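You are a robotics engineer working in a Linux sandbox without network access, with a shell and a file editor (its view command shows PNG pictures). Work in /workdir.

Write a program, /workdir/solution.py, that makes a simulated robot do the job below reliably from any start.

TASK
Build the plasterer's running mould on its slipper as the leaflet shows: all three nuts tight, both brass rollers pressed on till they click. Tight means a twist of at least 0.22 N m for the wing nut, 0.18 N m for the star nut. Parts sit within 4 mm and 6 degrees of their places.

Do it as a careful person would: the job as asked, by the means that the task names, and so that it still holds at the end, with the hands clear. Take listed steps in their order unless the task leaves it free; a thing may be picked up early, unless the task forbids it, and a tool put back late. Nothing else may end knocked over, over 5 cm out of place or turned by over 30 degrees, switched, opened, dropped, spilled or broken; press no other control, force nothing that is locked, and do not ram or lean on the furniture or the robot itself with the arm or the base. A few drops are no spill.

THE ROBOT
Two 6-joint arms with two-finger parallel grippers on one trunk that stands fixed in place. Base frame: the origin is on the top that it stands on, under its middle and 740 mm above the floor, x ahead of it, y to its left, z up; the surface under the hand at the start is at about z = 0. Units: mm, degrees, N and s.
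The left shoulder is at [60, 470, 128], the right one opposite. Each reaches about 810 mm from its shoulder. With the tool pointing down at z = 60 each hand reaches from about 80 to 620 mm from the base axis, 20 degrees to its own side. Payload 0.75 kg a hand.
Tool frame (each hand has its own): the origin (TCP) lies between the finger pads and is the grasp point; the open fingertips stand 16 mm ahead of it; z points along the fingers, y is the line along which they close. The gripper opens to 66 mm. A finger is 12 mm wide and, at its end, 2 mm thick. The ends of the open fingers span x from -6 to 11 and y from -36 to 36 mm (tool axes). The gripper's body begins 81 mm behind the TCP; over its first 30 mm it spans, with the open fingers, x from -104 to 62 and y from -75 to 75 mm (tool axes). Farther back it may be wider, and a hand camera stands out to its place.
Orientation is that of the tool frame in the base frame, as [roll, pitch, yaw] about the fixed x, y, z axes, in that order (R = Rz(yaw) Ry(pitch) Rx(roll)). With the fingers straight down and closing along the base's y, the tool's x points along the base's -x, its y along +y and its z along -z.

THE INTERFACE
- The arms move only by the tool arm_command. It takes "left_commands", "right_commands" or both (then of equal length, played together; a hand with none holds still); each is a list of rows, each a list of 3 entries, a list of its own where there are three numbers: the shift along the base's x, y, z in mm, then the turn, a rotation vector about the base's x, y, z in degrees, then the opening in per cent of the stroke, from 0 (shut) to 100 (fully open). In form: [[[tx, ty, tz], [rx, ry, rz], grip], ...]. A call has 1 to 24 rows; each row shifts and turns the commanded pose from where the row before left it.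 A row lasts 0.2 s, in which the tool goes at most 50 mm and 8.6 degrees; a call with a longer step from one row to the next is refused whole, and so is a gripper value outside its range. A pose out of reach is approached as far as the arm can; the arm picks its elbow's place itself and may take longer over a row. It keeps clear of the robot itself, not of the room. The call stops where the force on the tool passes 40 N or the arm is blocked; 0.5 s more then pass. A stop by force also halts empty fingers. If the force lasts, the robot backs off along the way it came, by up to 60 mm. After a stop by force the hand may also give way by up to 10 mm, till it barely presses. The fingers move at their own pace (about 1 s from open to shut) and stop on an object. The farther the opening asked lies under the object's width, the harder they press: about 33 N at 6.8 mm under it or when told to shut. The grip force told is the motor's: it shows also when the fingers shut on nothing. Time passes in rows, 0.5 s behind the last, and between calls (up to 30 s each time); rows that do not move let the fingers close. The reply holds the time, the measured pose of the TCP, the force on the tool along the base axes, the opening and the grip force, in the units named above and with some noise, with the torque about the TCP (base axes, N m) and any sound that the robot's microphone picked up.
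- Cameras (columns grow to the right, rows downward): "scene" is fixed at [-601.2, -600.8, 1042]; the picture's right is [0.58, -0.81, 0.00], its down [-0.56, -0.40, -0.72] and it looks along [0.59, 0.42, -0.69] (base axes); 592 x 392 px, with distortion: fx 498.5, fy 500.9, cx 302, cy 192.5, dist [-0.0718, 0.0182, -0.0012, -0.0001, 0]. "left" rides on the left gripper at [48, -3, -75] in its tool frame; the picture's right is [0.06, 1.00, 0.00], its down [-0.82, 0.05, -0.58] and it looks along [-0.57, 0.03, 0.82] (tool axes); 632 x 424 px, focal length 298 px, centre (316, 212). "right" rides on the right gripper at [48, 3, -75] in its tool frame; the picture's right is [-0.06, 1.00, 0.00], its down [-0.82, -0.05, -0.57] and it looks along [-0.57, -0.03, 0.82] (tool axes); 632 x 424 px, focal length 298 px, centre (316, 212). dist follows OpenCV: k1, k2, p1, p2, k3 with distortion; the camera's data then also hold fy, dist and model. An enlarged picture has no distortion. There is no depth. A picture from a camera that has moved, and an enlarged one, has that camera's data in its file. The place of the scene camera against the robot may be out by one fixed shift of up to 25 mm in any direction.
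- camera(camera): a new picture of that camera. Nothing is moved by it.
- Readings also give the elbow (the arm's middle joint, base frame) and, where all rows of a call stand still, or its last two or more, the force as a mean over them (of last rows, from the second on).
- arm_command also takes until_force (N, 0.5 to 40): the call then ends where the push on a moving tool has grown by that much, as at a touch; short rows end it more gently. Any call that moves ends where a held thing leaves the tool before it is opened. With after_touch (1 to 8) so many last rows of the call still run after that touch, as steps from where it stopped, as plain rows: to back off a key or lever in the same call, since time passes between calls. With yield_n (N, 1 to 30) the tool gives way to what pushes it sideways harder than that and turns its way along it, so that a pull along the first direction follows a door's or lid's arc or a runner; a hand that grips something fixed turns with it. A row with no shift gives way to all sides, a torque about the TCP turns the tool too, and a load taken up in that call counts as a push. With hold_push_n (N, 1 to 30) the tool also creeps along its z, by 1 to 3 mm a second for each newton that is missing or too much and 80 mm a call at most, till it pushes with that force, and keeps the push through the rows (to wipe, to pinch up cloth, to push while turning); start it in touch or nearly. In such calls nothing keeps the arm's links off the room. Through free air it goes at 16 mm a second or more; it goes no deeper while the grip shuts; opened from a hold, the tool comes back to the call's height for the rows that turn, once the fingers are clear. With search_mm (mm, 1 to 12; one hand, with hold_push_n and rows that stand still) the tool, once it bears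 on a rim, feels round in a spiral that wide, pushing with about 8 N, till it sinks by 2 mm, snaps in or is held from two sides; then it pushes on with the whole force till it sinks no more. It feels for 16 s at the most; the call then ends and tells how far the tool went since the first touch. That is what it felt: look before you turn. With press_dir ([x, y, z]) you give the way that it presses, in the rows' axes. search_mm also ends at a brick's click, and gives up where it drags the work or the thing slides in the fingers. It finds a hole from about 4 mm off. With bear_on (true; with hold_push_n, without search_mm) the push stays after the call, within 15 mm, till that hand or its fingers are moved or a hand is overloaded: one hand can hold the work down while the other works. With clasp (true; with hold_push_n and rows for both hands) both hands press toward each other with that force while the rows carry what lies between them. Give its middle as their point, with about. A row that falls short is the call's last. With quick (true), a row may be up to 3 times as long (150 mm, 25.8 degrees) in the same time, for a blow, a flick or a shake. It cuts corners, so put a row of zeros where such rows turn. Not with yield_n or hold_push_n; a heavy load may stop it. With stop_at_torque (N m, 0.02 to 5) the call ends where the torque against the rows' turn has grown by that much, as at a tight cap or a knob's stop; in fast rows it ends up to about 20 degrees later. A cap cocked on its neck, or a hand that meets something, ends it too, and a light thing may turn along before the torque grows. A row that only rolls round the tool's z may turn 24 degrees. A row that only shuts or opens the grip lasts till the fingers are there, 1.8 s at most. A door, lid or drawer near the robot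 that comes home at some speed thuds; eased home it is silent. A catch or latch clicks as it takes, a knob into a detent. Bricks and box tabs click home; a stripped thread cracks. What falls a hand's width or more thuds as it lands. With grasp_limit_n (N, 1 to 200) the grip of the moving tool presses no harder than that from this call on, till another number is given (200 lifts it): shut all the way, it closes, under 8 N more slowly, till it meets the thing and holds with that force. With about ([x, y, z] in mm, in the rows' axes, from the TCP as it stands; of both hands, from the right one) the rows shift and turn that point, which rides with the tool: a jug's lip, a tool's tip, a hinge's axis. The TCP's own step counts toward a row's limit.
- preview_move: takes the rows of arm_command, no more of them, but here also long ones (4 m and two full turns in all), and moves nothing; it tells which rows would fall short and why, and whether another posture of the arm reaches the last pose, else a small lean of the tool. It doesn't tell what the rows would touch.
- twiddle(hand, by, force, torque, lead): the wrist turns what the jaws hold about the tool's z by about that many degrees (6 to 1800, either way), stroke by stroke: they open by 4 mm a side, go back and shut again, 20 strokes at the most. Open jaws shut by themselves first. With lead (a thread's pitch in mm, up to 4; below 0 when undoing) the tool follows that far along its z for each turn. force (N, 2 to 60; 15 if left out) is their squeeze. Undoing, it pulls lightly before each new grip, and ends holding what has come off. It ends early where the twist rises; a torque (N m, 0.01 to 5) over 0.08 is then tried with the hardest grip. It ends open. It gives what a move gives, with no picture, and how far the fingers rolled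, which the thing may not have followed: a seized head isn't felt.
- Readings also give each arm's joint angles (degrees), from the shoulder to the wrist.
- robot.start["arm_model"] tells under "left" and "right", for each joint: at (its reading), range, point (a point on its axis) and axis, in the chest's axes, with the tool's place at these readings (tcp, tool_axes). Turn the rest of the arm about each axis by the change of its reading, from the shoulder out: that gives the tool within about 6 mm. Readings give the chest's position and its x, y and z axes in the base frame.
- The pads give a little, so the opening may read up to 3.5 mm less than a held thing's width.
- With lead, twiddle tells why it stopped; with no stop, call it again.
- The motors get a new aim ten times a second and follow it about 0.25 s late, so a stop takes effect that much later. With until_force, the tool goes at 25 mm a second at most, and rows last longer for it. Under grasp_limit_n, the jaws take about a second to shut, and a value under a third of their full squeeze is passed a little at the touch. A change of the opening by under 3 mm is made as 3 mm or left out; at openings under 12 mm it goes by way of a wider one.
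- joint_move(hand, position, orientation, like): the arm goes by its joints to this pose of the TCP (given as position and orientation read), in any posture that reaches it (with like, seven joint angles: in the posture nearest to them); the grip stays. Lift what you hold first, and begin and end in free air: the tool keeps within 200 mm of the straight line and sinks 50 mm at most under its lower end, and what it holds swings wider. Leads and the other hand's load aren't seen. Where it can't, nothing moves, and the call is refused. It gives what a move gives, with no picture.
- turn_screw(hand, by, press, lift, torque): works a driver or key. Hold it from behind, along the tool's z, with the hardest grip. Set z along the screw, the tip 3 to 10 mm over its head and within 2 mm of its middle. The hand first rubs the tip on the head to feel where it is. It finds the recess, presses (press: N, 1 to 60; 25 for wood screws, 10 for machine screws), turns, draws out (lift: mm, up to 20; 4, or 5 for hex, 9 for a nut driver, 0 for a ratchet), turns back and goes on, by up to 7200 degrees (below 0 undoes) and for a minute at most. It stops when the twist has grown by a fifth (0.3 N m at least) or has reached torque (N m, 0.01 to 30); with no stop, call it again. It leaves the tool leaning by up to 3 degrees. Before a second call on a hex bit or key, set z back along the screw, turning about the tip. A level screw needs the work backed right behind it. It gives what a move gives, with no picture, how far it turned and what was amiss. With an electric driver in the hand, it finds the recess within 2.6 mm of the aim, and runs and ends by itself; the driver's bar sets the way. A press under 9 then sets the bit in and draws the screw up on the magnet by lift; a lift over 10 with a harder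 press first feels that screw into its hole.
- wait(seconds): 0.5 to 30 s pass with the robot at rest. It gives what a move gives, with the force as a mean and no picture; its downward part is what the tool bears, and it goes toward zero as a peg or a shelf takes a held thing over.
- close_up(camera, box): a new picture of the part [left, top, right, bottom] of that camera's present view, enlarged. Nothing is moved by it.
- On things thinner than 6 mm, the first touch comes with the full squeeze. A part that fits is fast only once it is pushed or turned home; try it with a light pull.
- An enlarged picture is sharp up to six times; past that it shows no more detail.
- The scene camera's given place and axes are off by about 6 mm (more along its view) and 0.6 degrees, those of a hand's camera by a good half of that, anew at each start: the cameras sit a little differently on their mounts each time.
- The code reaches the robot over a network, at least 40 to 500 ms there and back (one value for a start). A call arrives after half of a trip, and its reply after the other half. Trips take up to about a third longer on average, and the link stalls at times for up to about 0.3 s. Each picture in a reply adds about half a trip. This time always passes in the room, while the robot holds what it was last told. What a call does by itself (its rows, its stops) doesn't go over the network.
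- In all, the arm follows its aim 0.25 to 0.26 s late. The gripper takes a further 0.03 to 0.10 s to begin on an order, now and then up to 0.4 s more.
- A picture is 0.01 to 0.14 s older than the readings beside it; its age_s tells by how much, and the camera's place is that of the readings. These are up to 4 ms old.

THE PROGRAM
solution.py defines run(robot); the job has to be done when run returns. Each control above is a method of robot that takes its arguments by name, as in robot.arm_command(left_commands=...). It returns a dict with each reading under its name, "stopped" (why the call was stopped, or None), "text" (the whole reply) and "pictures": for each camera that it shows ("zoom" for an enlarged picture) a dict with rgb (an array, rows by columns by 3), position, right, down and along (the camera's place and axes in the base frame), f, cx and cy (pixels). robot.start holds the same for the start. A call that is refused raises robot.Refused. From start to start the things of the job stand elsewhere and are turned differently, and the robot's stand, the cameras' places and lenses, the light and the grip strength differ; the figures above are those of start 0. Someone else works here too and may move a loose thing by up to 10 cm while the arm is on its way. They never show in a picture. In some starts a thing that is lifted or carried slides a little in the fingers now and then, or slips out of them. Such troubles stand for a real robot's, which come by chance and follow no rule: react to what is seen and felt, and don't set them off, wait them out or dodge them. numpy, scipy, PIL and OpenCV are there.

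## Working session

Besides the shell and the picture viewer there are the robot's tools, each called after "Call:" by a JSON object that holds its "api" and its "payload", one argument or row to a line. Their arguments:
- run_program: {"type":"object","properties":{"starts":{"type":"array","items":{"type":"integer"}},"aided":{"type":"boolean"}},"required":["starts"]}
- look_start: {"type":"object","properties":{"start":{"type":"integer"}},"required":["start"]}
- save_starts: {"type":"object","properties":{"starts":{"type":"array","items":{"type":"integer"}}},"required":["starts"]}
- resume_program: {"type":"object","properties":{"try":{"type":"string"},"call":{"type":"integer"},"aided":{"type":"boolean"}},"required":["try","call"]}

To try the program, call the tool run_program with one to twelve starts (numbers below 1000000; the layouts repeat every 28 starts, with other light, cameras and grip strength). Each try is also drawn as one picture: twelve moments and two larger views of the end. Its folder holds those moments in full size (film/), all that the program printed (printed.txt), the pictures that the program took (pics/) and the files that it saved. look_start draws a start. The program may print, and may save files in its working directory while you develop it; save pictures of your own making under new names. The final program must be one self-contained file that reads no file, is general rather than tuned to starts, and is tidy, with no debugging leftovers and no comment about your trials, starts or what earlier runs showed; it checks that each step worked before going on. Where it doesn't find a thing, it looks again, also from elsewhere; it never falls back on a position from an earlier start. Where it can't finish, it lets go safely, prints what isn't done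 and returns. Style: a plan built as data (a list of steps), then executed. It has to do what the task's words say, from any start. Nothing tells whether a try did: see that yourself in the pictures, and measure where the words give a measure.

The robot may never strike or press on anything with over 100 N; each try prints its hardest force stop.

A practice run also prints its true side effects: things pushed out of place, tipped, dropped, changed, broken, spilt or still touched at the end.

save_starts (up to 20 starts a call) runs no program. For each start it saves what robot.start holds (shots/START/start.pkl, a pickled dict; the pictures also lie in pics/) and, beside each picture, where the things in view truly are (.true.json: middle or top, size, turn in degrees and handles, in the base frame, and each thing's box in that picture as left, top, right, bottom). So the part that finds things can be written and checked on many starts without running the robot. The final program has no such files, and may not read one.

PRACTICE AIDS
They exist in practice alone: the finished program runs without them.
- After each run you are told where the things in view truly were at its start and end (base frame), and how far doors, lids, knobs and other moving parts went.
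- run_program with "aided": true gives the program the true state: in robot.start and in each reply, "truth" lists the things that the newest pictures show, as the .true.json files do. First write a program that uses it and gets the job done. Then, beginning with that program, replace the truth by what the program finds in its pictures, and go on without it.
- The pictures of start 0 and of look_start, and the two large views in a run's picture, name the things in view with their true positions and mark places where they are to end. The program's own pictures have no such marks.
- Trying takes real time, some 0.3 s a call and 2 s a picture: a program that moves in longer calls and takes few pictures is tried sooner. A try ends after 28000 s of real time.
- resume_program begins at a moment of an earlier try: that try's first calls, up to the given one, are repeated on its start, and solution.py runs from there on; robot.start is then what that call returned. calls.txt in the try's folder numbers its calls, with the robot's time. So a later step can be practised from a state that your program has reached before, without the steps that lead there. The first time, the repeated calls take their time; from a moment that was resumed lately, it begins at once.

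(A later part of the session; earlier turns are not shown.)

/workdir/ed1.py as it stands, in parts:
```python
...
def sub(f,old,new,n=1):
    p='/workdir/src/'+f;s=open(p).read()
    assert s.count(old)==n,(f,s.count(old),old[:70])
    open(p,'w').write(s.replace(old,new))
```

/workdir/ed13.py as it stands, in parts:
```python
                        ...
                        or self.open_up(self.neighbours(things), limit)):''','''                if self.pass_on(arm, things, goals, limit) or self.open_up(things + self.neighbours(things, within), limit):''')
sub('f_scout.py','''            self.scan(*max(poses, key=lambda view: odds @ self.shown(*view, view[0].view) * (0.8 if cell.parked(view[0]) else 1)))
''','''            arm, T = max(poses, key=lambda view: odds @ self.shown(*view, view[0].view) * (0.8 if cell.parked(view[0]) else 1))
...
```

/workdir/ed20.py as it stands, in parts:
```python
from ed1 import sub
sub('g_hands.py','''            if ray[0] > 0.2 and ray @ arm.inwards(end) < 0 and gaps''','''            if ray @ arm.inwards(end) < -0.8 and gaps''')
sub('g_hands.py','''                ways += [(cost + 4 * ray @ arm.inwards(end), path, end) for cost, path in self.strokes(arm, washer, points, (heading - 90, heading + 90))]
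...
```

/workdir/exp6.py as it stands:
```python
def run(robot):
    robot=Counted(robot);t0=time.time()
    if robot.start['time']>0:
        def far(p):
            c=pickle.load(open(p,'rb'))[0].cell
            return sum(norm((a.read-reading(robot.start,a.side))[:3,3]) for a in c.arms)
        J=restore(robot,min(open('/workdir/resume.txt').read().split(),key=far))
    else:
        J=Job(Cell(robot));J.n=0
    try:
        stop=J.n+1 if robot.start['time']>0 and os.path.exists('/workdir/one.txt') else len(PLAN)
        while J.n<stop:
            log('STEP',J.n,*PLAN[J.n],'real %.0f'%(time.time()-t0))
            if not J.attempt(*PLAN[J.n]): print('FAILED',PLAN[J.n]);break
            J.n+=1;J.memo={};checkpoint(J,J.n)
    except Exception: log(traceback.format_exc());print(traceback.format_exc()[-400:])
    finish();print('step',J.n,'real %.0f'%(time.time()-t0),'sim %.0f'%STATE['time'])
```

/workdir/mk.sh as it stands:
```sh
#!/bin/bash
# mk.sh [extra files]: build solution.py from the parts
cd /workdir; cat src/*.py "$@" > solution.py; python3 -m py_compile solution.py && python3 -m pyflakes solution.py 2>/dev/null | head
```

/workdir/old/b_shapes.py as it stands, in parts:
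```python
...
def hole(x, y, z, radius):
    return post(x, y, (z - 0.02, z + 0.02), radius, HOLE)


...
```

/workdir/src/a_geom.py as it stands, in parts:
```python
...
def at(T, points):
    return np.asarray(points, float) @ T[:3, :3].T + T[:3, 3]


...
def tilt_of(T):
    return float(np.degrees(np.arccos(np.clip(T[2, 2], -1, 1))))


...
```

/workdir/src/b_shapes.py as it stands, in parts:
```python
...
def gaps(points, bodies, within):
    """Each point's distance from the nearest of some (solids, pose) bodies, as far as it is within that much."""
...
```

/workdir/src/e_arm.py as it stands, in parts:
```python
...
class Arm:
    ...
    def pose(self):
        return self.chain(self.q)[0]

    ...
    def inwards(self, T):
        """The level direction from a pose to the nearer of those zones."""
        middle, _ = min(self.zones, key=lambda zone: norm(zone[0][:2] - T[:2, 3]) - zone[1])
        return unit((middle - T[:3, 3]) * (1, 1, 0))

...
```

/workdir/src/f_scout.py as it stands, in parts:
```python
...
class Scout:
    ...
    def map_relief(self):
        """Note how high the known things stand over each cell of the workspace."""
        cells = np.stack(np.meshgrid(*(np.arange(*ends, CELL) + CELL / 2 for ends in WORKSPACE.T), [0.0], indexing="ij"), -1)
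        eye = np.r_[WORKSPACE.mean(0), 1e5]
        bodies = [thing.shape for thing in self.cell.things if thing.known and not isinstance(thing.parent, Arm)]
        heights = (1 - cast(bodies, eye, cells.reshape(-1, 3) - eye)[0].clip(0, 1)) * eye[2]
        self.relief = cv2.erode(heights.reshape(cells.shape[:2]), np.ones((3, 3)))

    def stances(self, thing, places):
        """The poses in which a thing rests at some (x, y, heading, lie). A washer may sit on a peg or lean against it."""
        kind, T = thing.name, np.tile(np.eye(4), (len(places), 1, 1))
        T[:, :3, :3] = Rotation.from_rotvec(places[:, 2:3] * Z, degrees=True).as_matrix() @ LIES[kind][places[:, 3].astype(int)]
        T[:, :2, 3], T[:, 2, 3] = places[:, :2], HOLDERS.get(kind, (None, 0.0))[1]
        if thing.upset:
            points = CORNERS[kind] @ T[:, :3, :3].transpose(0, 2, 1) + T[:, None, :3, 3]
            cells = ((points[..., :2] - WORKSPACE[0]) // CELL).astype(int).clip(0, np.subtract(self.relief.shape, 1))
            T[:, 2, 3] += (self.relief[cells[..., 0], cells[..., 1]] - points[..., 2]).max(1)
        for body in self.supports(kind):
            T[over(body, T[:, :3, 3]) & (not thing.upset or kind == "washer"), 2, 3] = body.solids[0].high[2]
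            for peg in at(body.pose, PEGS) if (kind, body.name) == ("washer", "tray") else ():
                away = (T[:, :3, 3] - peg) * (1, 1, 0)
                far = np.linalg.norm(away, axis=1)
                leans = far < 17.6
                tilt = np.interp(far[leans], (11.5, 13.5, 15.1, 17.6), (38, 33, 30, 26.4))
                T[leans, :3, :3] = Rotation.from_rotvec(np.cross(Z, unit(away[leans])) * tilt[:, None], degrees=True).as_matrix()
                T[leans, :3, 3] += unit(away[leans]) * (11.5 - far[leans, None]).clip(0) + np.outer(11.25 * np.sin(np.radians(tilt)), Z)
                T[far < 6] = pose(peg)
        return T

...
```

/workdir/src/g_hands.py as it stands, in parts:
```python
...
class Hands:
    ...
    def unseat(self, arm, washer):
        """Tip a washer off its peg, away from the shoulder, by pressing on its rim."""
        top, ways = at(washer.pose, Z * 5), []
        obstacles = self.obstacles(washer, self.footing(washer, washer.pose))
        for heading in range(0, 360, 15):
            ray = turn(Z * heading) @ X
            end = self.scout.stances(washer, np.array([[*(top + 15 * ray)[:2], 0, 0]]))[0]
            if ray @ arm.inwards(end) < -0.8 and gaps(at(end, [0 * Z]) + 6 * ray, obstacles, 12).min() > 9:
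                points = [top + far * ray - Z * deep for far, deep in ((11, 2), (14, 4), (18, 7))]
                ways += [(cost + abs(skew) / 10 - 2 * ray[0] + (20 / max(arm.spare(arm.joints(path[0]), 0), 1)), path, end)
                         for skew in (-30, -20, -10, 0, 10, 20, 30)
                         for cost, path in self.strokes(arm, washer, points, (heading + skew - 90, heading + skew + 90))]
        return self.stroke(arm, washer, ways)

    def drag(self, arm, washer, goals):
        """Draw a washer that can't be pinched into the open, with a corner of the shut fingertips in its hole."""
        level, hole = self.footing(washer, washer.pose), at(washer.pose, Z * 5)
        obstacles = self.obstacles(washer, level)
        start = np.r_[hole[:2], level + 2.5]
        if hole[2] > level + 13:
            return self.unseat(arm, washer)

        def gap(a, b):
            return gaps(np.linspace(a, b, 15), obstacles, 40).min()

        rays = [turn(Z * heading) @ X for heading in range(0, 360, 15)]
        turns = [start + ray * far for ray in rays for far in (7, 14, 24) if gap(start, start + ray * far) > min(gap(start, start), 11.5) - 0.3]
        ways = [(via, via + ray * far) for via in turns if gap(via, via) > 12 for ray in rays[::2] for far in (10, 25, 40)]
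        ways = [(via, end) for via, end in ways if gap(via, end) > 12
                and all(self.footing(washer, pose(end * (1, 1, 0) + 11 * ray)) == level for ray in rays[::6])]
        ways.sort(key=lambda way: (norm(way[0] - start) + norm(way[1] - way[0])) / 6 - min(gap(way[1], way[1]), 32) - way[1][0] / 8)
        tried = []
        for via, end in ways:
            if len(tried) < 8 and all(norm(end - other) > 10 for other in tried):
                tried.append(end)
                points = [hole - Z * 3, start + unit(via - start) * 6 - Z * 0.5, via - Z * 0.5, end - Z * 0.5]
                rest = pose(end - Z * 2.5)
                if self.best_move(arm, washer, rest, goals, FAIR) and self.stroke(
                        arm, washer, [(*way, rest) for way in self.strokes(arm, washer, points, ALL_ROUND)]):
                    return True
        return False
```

View /workdir/m.png

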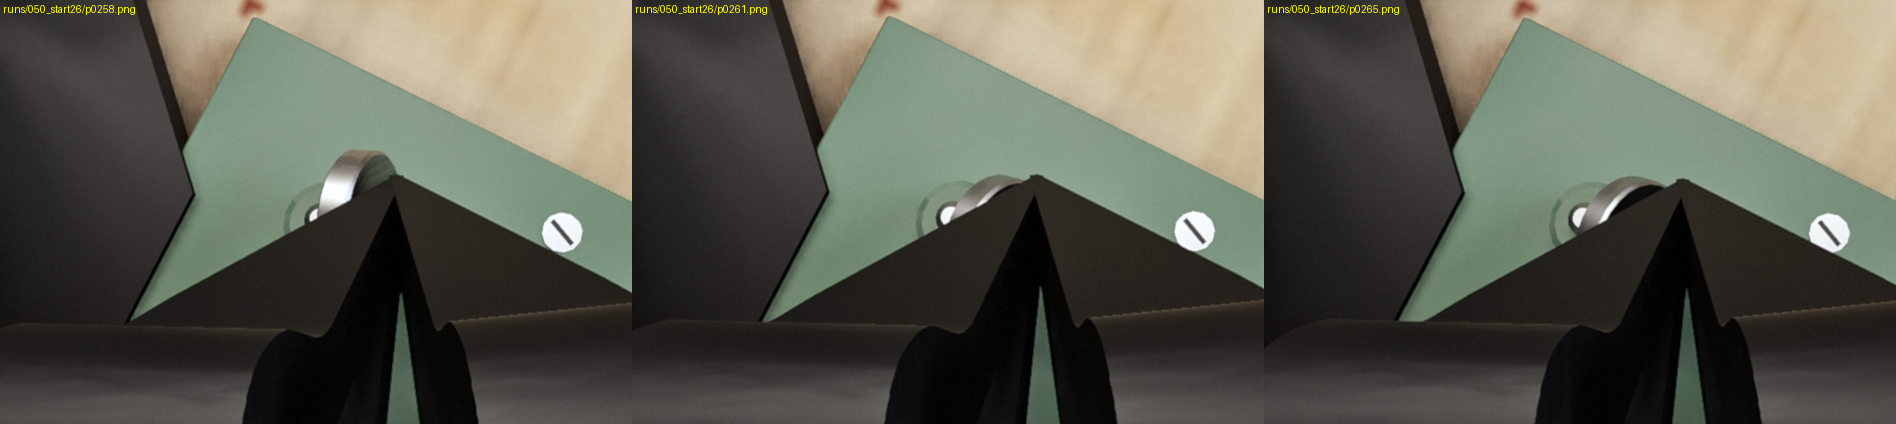

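```bash
cd /workdir && cat > ed21.py <<'EOF'
from ed1 import sub
sub('f_scout.py','''                tilt = np.interp(far[leans], (11.5, 13.5, 15.1, 17.6), (38, 33, 30, 26.4))
''','''                nearest = 6.0 if thing.upset else 11.5
                tilt = np.interp(far[leans].clip(nearest), (6, 8.5, 11.5, 13.5, 15.1, 17.6), (59, 48, 38, 33, 30, 26.4))
''')
sub('f_scout.py','''(11.5 - far[leans, None]).clip(0)''','''(nearest - far[leans, None]).clip(0)''')
sub('f_scout.py','''T[far < 6] = pose(peg)''','''T[far < nearest / 2 + 0.3] = pose(peg)''')
sub('g_hands.py','''        top, ways = at(washer.pose, Z * 5), []
''','''        top, ways, washer.upset = at(washer.pose, Z * 5), [], True
''')
sub('g_hands.py','''            end = self.scout.stances(washer, np.array([[*(top + 15 * ray)[:2], 0, 0]]))[0]
            if ray @ arm.inwards(end) < -0.8 and gaps(at(end, [0 * Z]) + 6 * ray, obstacles, 12).min() > 9:
''','''            end = self.scout.stances(washer, np.array([[*(top + 7 * ray)[:2], 0, 0]]))[0]
            if ray @ arm.inwards(end) < -0.8 and gaps(np.array([top + 21 * ray - Z * 9]), obstacles, 12).min() > 9:
''')
sub('g_hands.py','''        top, ways, washer.upset = at(washer.pose, Z * 5), [], True
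''','''        top, ways, washer.upset = at(washer.pose, Z * 5), [], True
        self.scout.map_relief()
''')
sub('g_hands.py','''        if hole[2] > level + 13:
''','''        if hole[2] > level + 10 and tilt_of(washer.pose) < 15:
''')
EOF
python3 ed21.py; cat ed1.py | head -12; cat devhooks.py | head -120
```

```text
import re
def sub(f,old,new,n=1):
    p='/workdir/src/'+f;s=open(p).read()
    assert s.count(old)==n,(f,s.count(old),old[:70])
    open(p,'w').write(s.replace(old,new))


# ================================================================ development only
import pickle, time, sys, os, traceback
from PIL import Image
np.set_printoptions(precision=2, suppress=True, linewidth=200)
LOGF = open('log.txt', 'w')
STATE = dict(calls=0, pic=0, time=0.0, truth=None, fits=[])
def log(*a):
    print('[%d %.0fs]' % (STATE['calls'], STATE['time']), *a, file=LOGF, flush=True)
class Counted:
    def __init__(s, r): s.r = r; s.start = r.start; s.Refused = r.Refused
    def __getattr__(s, n):
        f = getattr(s.r, n)
        def g(**k):
            STATE['calls'] += 1
            t0 = time.time(); r = f(**k); STATE['in_' + n] = STATE.get('in_' + n, 0) + time.time() - t0; STATE['time'] = r.get('time', STATE['time'])
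            if r.get('truth'): STATE['truth'] = r['truth']
            if r.get('pictures'): STATE['pic'] = STATE['calls']; STATE['raw'] = list(r['pictures'].values())[0]
            extra = {a: b for a, b in k.items() if 'commands' not in a}
            if n not in ('camera', 'close_up', 'preview_move'):
                lines = [l for l in r['text'].split('\n') if l and not l.startswith(('left_', 'right_', 'left joints', 'right joints', 'time', 'chest', 'truth', 'stops so far', 'stopped in'))]
                if r['stopped'] or lines or (extra and n != 'wait'): log(n, extra, 'stopped:', r['stopped'], ' | '.join(lines)[:400])
            if n == 'preview_move' and 'short' in r['text']: log('preview', r['text'][:60])
            return r
        return g
_measure = Cell.measure
def measure(self, picture, arm, thing, *a, **k):
    found, spread = _measure(self, picture, arm, thing, *a, **k)
    if found is not None and not k:
        log('  fit', STATE['pic'], arm.side, thing.name, 'q %.2f n %d' % (found.quality, found.count), 'step', found.step, 'sd', np.sqrt(np.diag(spread)))
        others = self.around(arm, thing) + ([] if thing is arm.fingers else [arm.fingers.shape])
        T = thing.pose @ nudge(found.step)
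        o = Outline(picture, arm.camera.pose, (thing.solids, T), others, 5)
        os.makedirs('ov', exist_ok=True)
        if not hasattr(picture, 'ov'): picture.ov = picture.rgb.copy()
        if len(o.points):
            off, w = find_edges(picture, o, 3)
            for p, a, b in zip(o.pixels, off, w):
                cv2.circle(picture.ov, tuple(int(v) for v in np.round(p * 8)), 7, (0, 255, 255) if b > .25 and abs(a) < 1.2 else (255, 0, 255), -1, cv2.LINE_AA, 3)
        Image.fromarray(picture.ov).save('ov/%04d_%s.jpg' % (STATE['pic'], arm.side), quality=88)
        STATE['fits'].append(dict(pic=STATE['pic'], side=arm.side, kind=thing.name, T=T, cam=arm.camera.pose, q=found.quality, opening=arm.opening, tool=arm.pose,
                                  others=[(t.name, t.pose) for t in self.things if t.known and t is not thing], arm2=(self.other(arm).opening, self.other(arm).links(self.other(arm).q))))
    return found, spread
Cell.measure = measure
_follow = Arm.follow
def follow(self, path, pace=30.0, free=True, **o):
    q0, a0, sag = self.q.copy(), self.aim.copy(), self.doubt.copy()
    r = _follow(self, path, pace, free, **o)
    STATE.setdefault('moves', []).append(dict(call=STATE['calls'], side=self.side, q0=q0, a0=a0, sag=sag, path=np.array(path), aim=self.aim.copy(), q=self.q.copy(), free=free, load=self.load and self.load.name, stopped=r['stopped'], force=r[self.side + '_force']))
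    return r
Arm.follow = follow
def from_truth(cell, truth):
    used = []
    def place(kind, T, sd=(3, 3, .1, .05, .05, 1.5)):
        t = [t for t in cell.all(kind) if t not in used][0]; used.append(t); t.put(None, T, sd)
    place('tray', flat(40, -300), (1, 1, .1, .05, .05, .3)); place('socket', flat(215, 195, 22), (1, 1, .1, .05, .05, .3)); place('hanger', flat(175, 315, 14), (1, 1, .1, .05, .05, .3))
    place('stock', flat(215, 195, 22), (1, 1, .5, .5, .3, .5)); place('template', flat(175, 315, 14), (1, 1, .5, .5, .5, 1))
    for t in truth:
        n = t['name']; x, y, z = t['centre']; h = t['yaw'] + 90
        for kind in ('slipper', 'brace', 'roller', 'leaflet'):
            if kind in n: place(kind, flat(x, y, 0, h), (1, 1, .1, .05, .05, .7))
        if 'star' in n: place('star nut', flat(x, y, 0, h), (1, 1, .1, .05, .05, 3))
        if 'wing' in n: place('wing nut', flat(x, y, 8, h), (1, 1, .1, .05, .05, 2))
        if 'washer' in n:
            peg = np.array([12, -260 if y > -300 else -340]); d = unit(np.r_[peg - (x, y), 0.])
            place('washer', pose((x, y, z - .5), turn(np.cross(d, Z) * t['tilt'])) @ pose((0, 0, -2.5)), (1, 1, .5, .05 + t['tilt'] / 8, .05 + t['tilt'] / 8, .1))
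def checkpoint(obj, name):
    cell = obj if isinstance(obj, Cell) else obj.cell
    r = cell.robot; cell.robot = None
    pickle.dump((obj, STATE['calls']), open('ck_%04d.pkl' % STATE['calls'], 'wb')); cell.robot = r
    log('CHECKPOINT', name)
def restore(robot, path):
    obj, STATE['calls'] = pickle.load(open(path, 'rb'))
    cell = obj if isinstance(obj, Cell) else obj.cell
    cell.robot = robot
    for t in cell.things: t.solids = SHAPES[t.name]
    for t in cell.belief.members:
        if 'known' in t.__dict__: t.placed = t.__dict__.pop('known')
    for a in cell.arms: a.fingers.solids = finger_shape(a.opening)
    return obj
def finish():
    log({k: round(v) for k, v in STATE.items() if k.startswith('in_')}, 'cpu', round(time.process_time()))
    pickle.dump(STATE['fits'], open('fits.pkl', 'wb')); pickle.dump(STATE.get('moves'), open('moves.pkl', 'wb'))
_m = sys.modules['devmod'] = type(sys)('devmod')
for _k, _v in list(globals().items()):
    if isinstance(_v, type) and _v.__module__ == __name__: _v.__module__ = 'devmod'; setattr(_m, _k, _v)
```

```bash
cd /workdir && touch one.txt && ./mk.sh devhooks.py exp6.py
```

```text
(no output)
```

Call:
{"api": "resume_program", "payload": {
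  "try": "048_start26",
  "call": 235,
  "aided": false
}}

```text
start 26: the program ran to its end; ended at 527 s after 304 calls; force stops 0; side effects: none; picture: runs/051_start26/film.png
truly, at the start (base frame, mm): mould slipper middle [193.0, -4.0, 27.0], turned -63.0 degrees; mould stock middle [215.0, 195.0, 83.0], turned -90.0 degrees; zinc template middle [161.0, 314.0, 89.0], turned -90.0 degrees; mould brace middle [164.0, -329.0, 48.0], turned -52.0 degrees; thick washer middle [18.0, -276.0, 16.0], turned -81.0 degrees; mould brace middle [293.0, -323.0, 48.0], turned -55.0 degrees; thick washer middle [12.0, -340.0, 21.0], turned -90.0 degrees; wing nut middle [70.0, -270.0, 20.0], turned -69.0 degrees; guide roller middle [154.0, 246.0, 9.0], turned -81.0 degrees; wing nut middle [59.0, -338.0, 20.0], turned -105.0 degrees; star nut middle [70.0, 274.0, 15.0], turned -116.0 degrees; leaflet middle [465.0, -3.0, 133.0], turned -94.0 degrees
truly, at the end (base frame, mm): mould slipper middle [202.0, -4.0, 27.0], turned -89.0 degrees; mould stock middle [201.0, -4.0, 83.0], turned -89.0 degrees; zinc template middle [161.0, 314.0, 89.0], turned -90.0 degrees; mould brace middle [245.0, -70.0, 70.0], turned -90.0 degrees; thick washer middle [245.0, -111.0, 37.0], turned -135.0 degrees; mould brace middle [242.0, 63.0, 70.0], turned 91.0 degrees; thick washer middle [242.0, 104.0, 37.0], turned 2.0 degrees; wing nut middle [70.0, -270.0, 20.0], turned -69.0 degrees; guide roller middle [154.0, 246.0, 9.0], turned -81.0 degrees; wing nut middle [59.0, -338.0, 20.0], turned -105.0 degrees; star nut middle [70.0, 274.0, 15.0], turned -116.0 degrees; leaflet middle [465.0, -3.0, 133.0], turned -94.0 degrees; masking tape roll middle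 [510.0, 450.0, 18.0], turned -90.0 degrees
fit washer (left): the fingers don't get round the washer
step 8 real 336 sim 526
```

```bash
cd /workdir; grep -v "  fit \|   spot\|preview" runs/051_start26/log.txt | cut -c1-200 | head -70
```

```text
[235 0s] STEP 7 fit washer left real 0
[434 410s] drag [  10.7  -333.92   24.09] [   7.2  -327.86   19.09] [  15.36 -335.84   17.17] 11.914214238809452 0 [  21.11 -327.9    34.36   36.95 -137.91   12.72]
[463 434s] shift right washer [249.54  -3.73 146.43] cost 9.775119471265114 [   6.01   -3.47   17.02 -142.67   38.23   75.86] 32.658324825287295
[474 448s]    off [-0.51 -0.34  1.7  -0.05  0.13  0.04] False
[479 451s] in hand washer True 20.3 [ 1.72 -0.34 -1.03  0.17 -0.58  0.03]
[486 462s]    aligned 0 [ 0.44 -0.35  3.24 -0.42 -0.09  0.16]
[487 462s]    lower [-0.05 -0.47  0.35 -0.01 -0.19  0.16]
[491 465s] move washer cost 2.842808960885602 [   3.64   -1.33   17.19  -30.57 -173.38   -1.07] 35.6079738054339
[505 488s]    off [ 0.86  0.6   3.36 -0.25  0.35  0.04] False
[505 488s] TROUBLE the fingers don't get round the washer
[507 490s] move washer cost 2.8710672629842438 [ -1.56  -0.57  18.08 175.48  30.94 -12.27] 35.675490645073424
[517 505s]    off [-0.27  0.27 -0.25 -0.2   0.03  0.03] False
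[521 507s] in hand washer True 20.3 [-0.04 -0.01  0.02 -0.05 -0.3  -0.45]
[530 519s]    aligned 0 [ 0.05  0.31 21.63  0.1   0.16 -0.13]
[531 520s]    lower [ 0.27 -0.49 16.4  -0.25 -0.06 -0.16]
[532 520s]    lower [ 0.21 -0.27 12.9  -0.04 -0.1  -0.17]
[533 522s]    lower [ 0.41 -0.25  7.49 -0.04 -0.11 -0.05]
[534 523s]    lower [ 0.46 -0.08  0.98 -0.05 -0.13 -0.02]
[535 524s]    lower [ 0.66 -0.5  -0.11 -0.21  0.03  0.01]
[539 526s] seated washer [ 0.27  0.4  -0.48 -0.26 -0.07  0.02]
[539 526s] CHECKPOINT 8
```

```bash
cd /workdir && rm -f one.txt && cp -r src old/src_051; cat src/e_arm.py; cat runs/048_start214/printed.txt | tail; ls runs/048_start214 runs | grep -v "^0[0-3]" | head -80
```

```text
# ---------------------------------------------------------------- an arm

class Trouble(Exception):
    """A step didn't go as planned; the things named with it have to be found anew."""

    def __init__(self, text, *lost):
        super().__init__(text)
        self.lost = lost


OPEN = 66.1
PADS, FINGERTIPS = np.array([3.15, 0.0, 10.5]), np.array([3.15, 0.0, 15.5])
JOINT_ERROR = (1.0, 1.0, 1.0, 2.5, 2.5, 2.5)
BASE_ERROR = (4.0, 3.0, 1.5)
DRIFT = np.array([0.8, 0.8, 0.8, 0.2, 0.2, 0.2])
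STIFFNESS = np.array([43.0, 265.0, 227.0, 10.4, 37.0, 10.4])
MOUNT_ERROR = (3.5, 3.5, 3.5, 0.35, 0.35, 0.35)
HAND_SKIN, LINK_SKIN = np.vstack([skin(HAND, 12)] + [solid.corners for solid in HAND[1:3]]), skin(LINK, 24)
FINGER_SKIN = np.vstack([skin(finger_shape(8)[0::4], 4.5), skin(finger_shape(8), 10)])


def finger_skin(opening):
    return FINGER_SKIN + np.outer(np.sign(FINGER_SKIN[:, 1]), Y) * (opening - 8) / 2


def give(q):
    """How far each joint's aim lies off its reading by gravity, and how much more either way by friction."""
    forearm = np.sin(np.radians(q[1] + q[2]))
    sag = -np.array([0, 0.97 * np.sin(np.radians(q[1] + 31)) + 0.33 * forearm, 0.39 * forearm, 0, 0, 0])
    return sag, np.array([0.16, 0.11 + 0.64 * abs(sag[1]), 0.48, 0.13, 0.19, 0.14])


def reading(reply, side):
    axes = Rotation.from_euler("xyz", reply[side + "_orientation"], degrees=True).as_matrix()
    return pose(reply[side + "_position"], axes)


class Arm:
    """An arm: where it truly is for its readings, and how to get it somewhere in spite of its friction."""

    def __init__(self, cell, side):
        self.cell, self.side, self.belief = cell, side, cell.belief
        self.sign = 1 if side == "left" else -1
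        self.shoulder = np.array([60.0, 470.0 * self.sign, 128.0])
        self.zones = ((np.r_[self.shoulder[:2], 47], 109), (47 * Z, 57))
        self.errors = np.zeros(15)
        self.slots = self.belief.enrol(self, np.r_[JOINT_ERROR, BASE_ERROR, DRIFT])
        start = cell.robot.start
        self.read = reading(start, side)
        self.q = inverse(self.shoulder, self.read)
        self.aim = inverse(self.shoulder, pose(self.read[:3, 3] + 5 * Z, downward(0)))
        self.doubt = np.full(6, 0.05)
        self.opening = self.grip = OPEN
        self.load, self.clamp, self.short = None, 0.0, False
        self.fingers = Body(self.belief, "fingers", finger_shape(OPEN))
        self.fingers.put(self, self.pose, np.zeros(6))
        self.view = Picture(start["pictures"][side])
        self.mount = inv(self.read) @ self.view.told
        self.camera = Body(self.belief, "camera", [])
        self.camera.put(self, self.pose @ self.mount, MOUNT_ERROR)

    def chain(self, q):
        T, points, axes = forward(self.shoulder + self.errors[6:9], q + self.errors[:6])
        return T @ nudge(self.errors[9:]), points, axes

    @property
    def pose(self):
        return self.chain(self.q)[0]

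    def joints(self, T):
        """The readings at which the tool truly has this pose."""
        return inverse(self.shoulder + self.errors[6:9], T @ inv(nudge(self.errors[9:]))) - self.errors[:6]

    def rows(self):
        T, points, axes = self.chain(self.q)
        rows = np.zeros((6, len(self.belief.cov)))
        rows[:, self.slots] = np.c_[np.radians(np.c_[np.cross(points, axes), axes].T), np.eye(6)[:, :3], twists(T)]
        return rows

    def correct(self, step):
        self.errors += step

    def links(self, q):
        """The poses of the tool, the forearm and the upper arm."""
        T, points, axes = self.chain(q)
        poses = [T]
        for a, b in ((points[2], points[3]), (points[1], points[2])):
            poses.append(pose(a, np.c_[unit(b - a), axes[1], np.cross(unit(b - a), axes[1])]))
        return poses

    def spare(self, q, opening):
        """How far the hand stays outside the zones that the robot keeps clear round its own shoulder and trunk."""
        T, spare = forward(self.shoulder, q)[0], 100.0
        for middle, radius in self.zones:
            if norm(T[:2, 3] - middle[:2]) < radius + 220:
                x, y, z = (at(T, np.vstack([finger_skin(opening), HAND_SKIN])) - middle).T
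                spare = min(spare, float(np.sqrt((x ** 2 + y ** 2 + (1.33 * z.clip(0)) ** 2).min()) - radius))
        return spare

    def inwards(self, T):
        """The level direction from a pose to the nearer of those zones."""
        middle, _ = min(self.zones, key=lambda zone: norm(zone[0][:2] - T[:2, 3]) - zone[1])
        return unit((middle - T[:3, 3]) * (1, 1, 0))

    def pivot(self):
        """An upright frame between the pads, with its y the way they close."""
        return flat(*at(self.pose, PADS), heading_of(self.pose))

    def shapes(self):
        tool, forearm, upper = self.links(self.q)
        return [(self.fingers.solids, tool), (HAND, tool), (LINK, forearm), (LINK, upper)]

    def note(self, read, opening=None):
        """Take a new reading. What was learnt of the error near the last pose fades with the way gone."""
        step = step_of(inv(self.read) @ read)
        keep = np.exp(-norm(step[:3]) / 500 - norm(step[3:]) / 150)
        drift = slice(self.slots.stop - 6, self.slots.stop)
        self.errors[9:] *= keep
        self.belief.cov[drift] *= keep
        self.belief.cov[:, drift] *= keep
        self.belief.cov[drift, drift] += np.diag(DRIFT ** 2 * (1 - keep ** 2))
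        self.read, self.q = read, inverse(self.shoulder, read)
        if opening is not None and opening != self.opening:
            self.opening, self.fingers.solids = opening, finger_shape(opening)

    def snap(self, box=None):
        robot = self.cell.robot
        reply = robot.camera(camera=self.side) if box is None else robot.close_up(camera=self.side, box=box)
        picture = Picture(reply["pictures"][self.side if box is None else "zoom"])
        self.note(picture.told @ inv(self.mount))
        return picture

    def send(self, rows, **options):
        """Play (shift, turn) rows at the present grip; gives the last reply."""
        share = float(np.clip(100 * self.grip / OPEN, 0, 100))
        rows = [[[float(v) for v in shift], [float(v) for v in spin], share] for shift, spin in rows]
        for done in range(0, len(rows), 24):
            reply = self.cell.call("arm_command", **{self.side + "_commands": rows[done:done + 24]}, **options)
            if reply["stopped"]:
                break
        self.short = "out of reach" in reply["text"]
        for arm in self.cell.arms if reply["stopped"] else [self] * self.short:
            arm.aim, arm.doubt = arm.q + give(arm.q)[0] * (not reply["stopped"]), np.full(6, 0.5)
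        if self.load is not None and (self.opening < 0.6 * self.clamp - 1 or "left the tool" in str(reply["stopped"])):
            thing, self.load = self.load, None
            raise Trouble("the %s slipped out of the fingers" % thing.name, thing)
        if "force on the tool" in str(reply["stopped"]):
            raise Trouble("the %s hand met something" % self.side, *self.cell.at_hand(self))
        return reply

    def pause(self, rows=1, **options):
        return self.send([(np.zeros(3), np.zeros(3))] * rows, **options)

    def set_grip(self, width, **options):
        self.grip = width
        return self.pause(**options)

    def strain(self, force, point):
        """The degrees by which each joint's aim has to lead for a force at a point of the tool's frame."""
        T, points, axes = self.chain(self.q)
        return np.degrees(np.cross(axes, at(T, point) - points) @ force / 1000 / STIFFNESS)

    def follow(self, path, pace=30.0, free=True, push=np.zeros(6), **options):
        """Go through joint readings, leading each joint by its sag, its friction and a push.
        A free move shows where the robot's aim really lies."""
        last, aims, way = self.q, [self.aim], np.zeros(6)
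        for q in path:
            going = np.abs(q - last) > 0.05
            way = np.where(going, np.sign(q - last), way)
            last = np.where(going, q, last)
            sag, play = give(q)
            aims.append(q + sag + way * (play - 0.04) + push)
        poses = [forward(self.shoulder, aims[0])[0]]
        for a, b in zip(aims, aims[1:]):
            count = int(np.abs(b - a).max() > 0.005)
            new = []
            while count:
                new = [forward(self.shoulder, a + (b - a) * k / count)[0] for k in range(1, count + 1)]
                steps = np.array([step_of(inv(A) @ B) for A, B in zip(poses[-1:] + new, new)])
                excess = max(np.linalg.norm(steps[:, :3], axis=1).max() / pace, np.linalg.norm(steps[:, 3:], axis=1).max() / 8.3)
                if excess <= 1:
                    break
                count = int(count * excess) + 1
            poses += new
        self.aim = aims[-1]
        before = poses[max(len(poses) - 2, 0)]
        easing = (0.55, 0.87) if norm(before[:3, 3] - poses[-1][:3, 3]) > 14 else ()
        poses = (poses[:-1] or poses) + [blend(before, poses[-1], share) for share in easing] + poses[-1:]
        reply = self.send([(B[:3, 3] - A[:3, 3], turn_of(B[:3, :3] @ A[:3, :3].T)) for A, B in zip(poses, poses[1:])], **options)
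        self.doubt += 0.001 + 0.0003 * np.abs(aims[-1] - aims[0]).max()
        if free and not reply["stopped"] and not self.short:
            miss = self.q - path[-1]
            gain = self.doubt / (self.doubt + 0.035) * ((way != 0) | (np.abs(miss) > 0.15))
            self.aim = self.aim + gain * np.clip(miss, -2, 2)
            self.doubt = self.doubt * (1 - gain) + 0.1 * miss ** 2 * (np.abs(miss) > 0.5)
        return reply

    def bear(self, force, point=FINGERTIPS):
        """Push with a force from where the hand stands; with none, it stands easy."""
        lead = self.strain(np.array(force, float), point)
        lead += np.clip(4 * lead, -1, 1) * give(self.q)[1]
        return self.follow([self.q], free=False, push=lead)

    def roll(self, by, rate=23.0, **options):
        """Turn the hand round its own axis by the last joint alone."""
        count, axis = int(abs(by) / rate) + 1, forward(self.shoulder, self.aim)[0][:3, 2]
        self.aim = self.aim + np.eye(6)[5] * by
        return self.send([(np.zeros(3), axis * by / count)] * count, **options)

    def straight(self, T, spacing=8.0):
        """Joint readings along the straight way to a pose."""
        start = self.pose
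        step = step_of(inv(start) @ T)
        count = int(max(norm(step[:3]) / spacing, norm(step[3:]) / 6)) + 1
        return [np.clip(self.joints(blend(start, T, k / count)), JOINT_LOW, JOINT_HIGH) for k in range(1, count + 1)]

    def line(self, T, pace=12.0, **options):
        return self.follow(self.straight(T, 0.8 * pace), pace + 8, **options)

    def settle(self, T, within=0.8, point=(0, 0, 8), tries=8):
        """Ease a point of the tool's frame to where the pose has it; tells whether it got there."""
        for left in range(tries, -1, -1):
            miss = at(T, point) - at(self.pose, point)
            if norm(miss * (1, 1, 0.6)) < within and norm(turn_of(T[:3, :3] @ self.pose[:3, :3].T)) < 0.5 + within:
                return True
            if left:
                self.line(T)
        return False
fit roller (right): the right hand can't get at the roller
fit roller (right): the right hand can't get at the roller
fit roller (right): the right hand can't get at the roller
fit roller (right): the right hand can't get at the roller
fit roller (right): the right hand can't get at the roller
fit roller (right): the right hand can't get at the roller
fit roller (right): the right hand can't get at the roller
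fit roller (right): the right hand can't get at the roller
FAILED ('fit', 'roller', 'right')
step 17 real 3234 sim 1642
runs:
040_start18
041_start18
042_start18
043_start18
044_start18
045_start18
046_start18
047_start18
048_start214
048_start224
048_start225
048_start226
048_start227
048_start228
048_start229
048_start230
048_start231
048_start232
048_start26
048_start27
049_start26
050_start26
051_start26

runs/048_start214:
calls.txt
ck_0031.pkl
ck_0053.pkl
ck_0077.pkl
ck_0113.pkl
ck_0144.pkl
ck_0175.pkl
ck_0331.pkl
ck_0423.pkl
ck_0462.pkl
ck_0600.pkl
ck_0704.pkl
ck_0852.pkl
ck_0889.pkl
ck_0930.pkl
ck_1042.pkl
ck_1070.pkl
ck_1089.pkl
film
film.png
fits.pkl
log.txt
moves.pkl
ov
pics
printed.txt
solution.py
```

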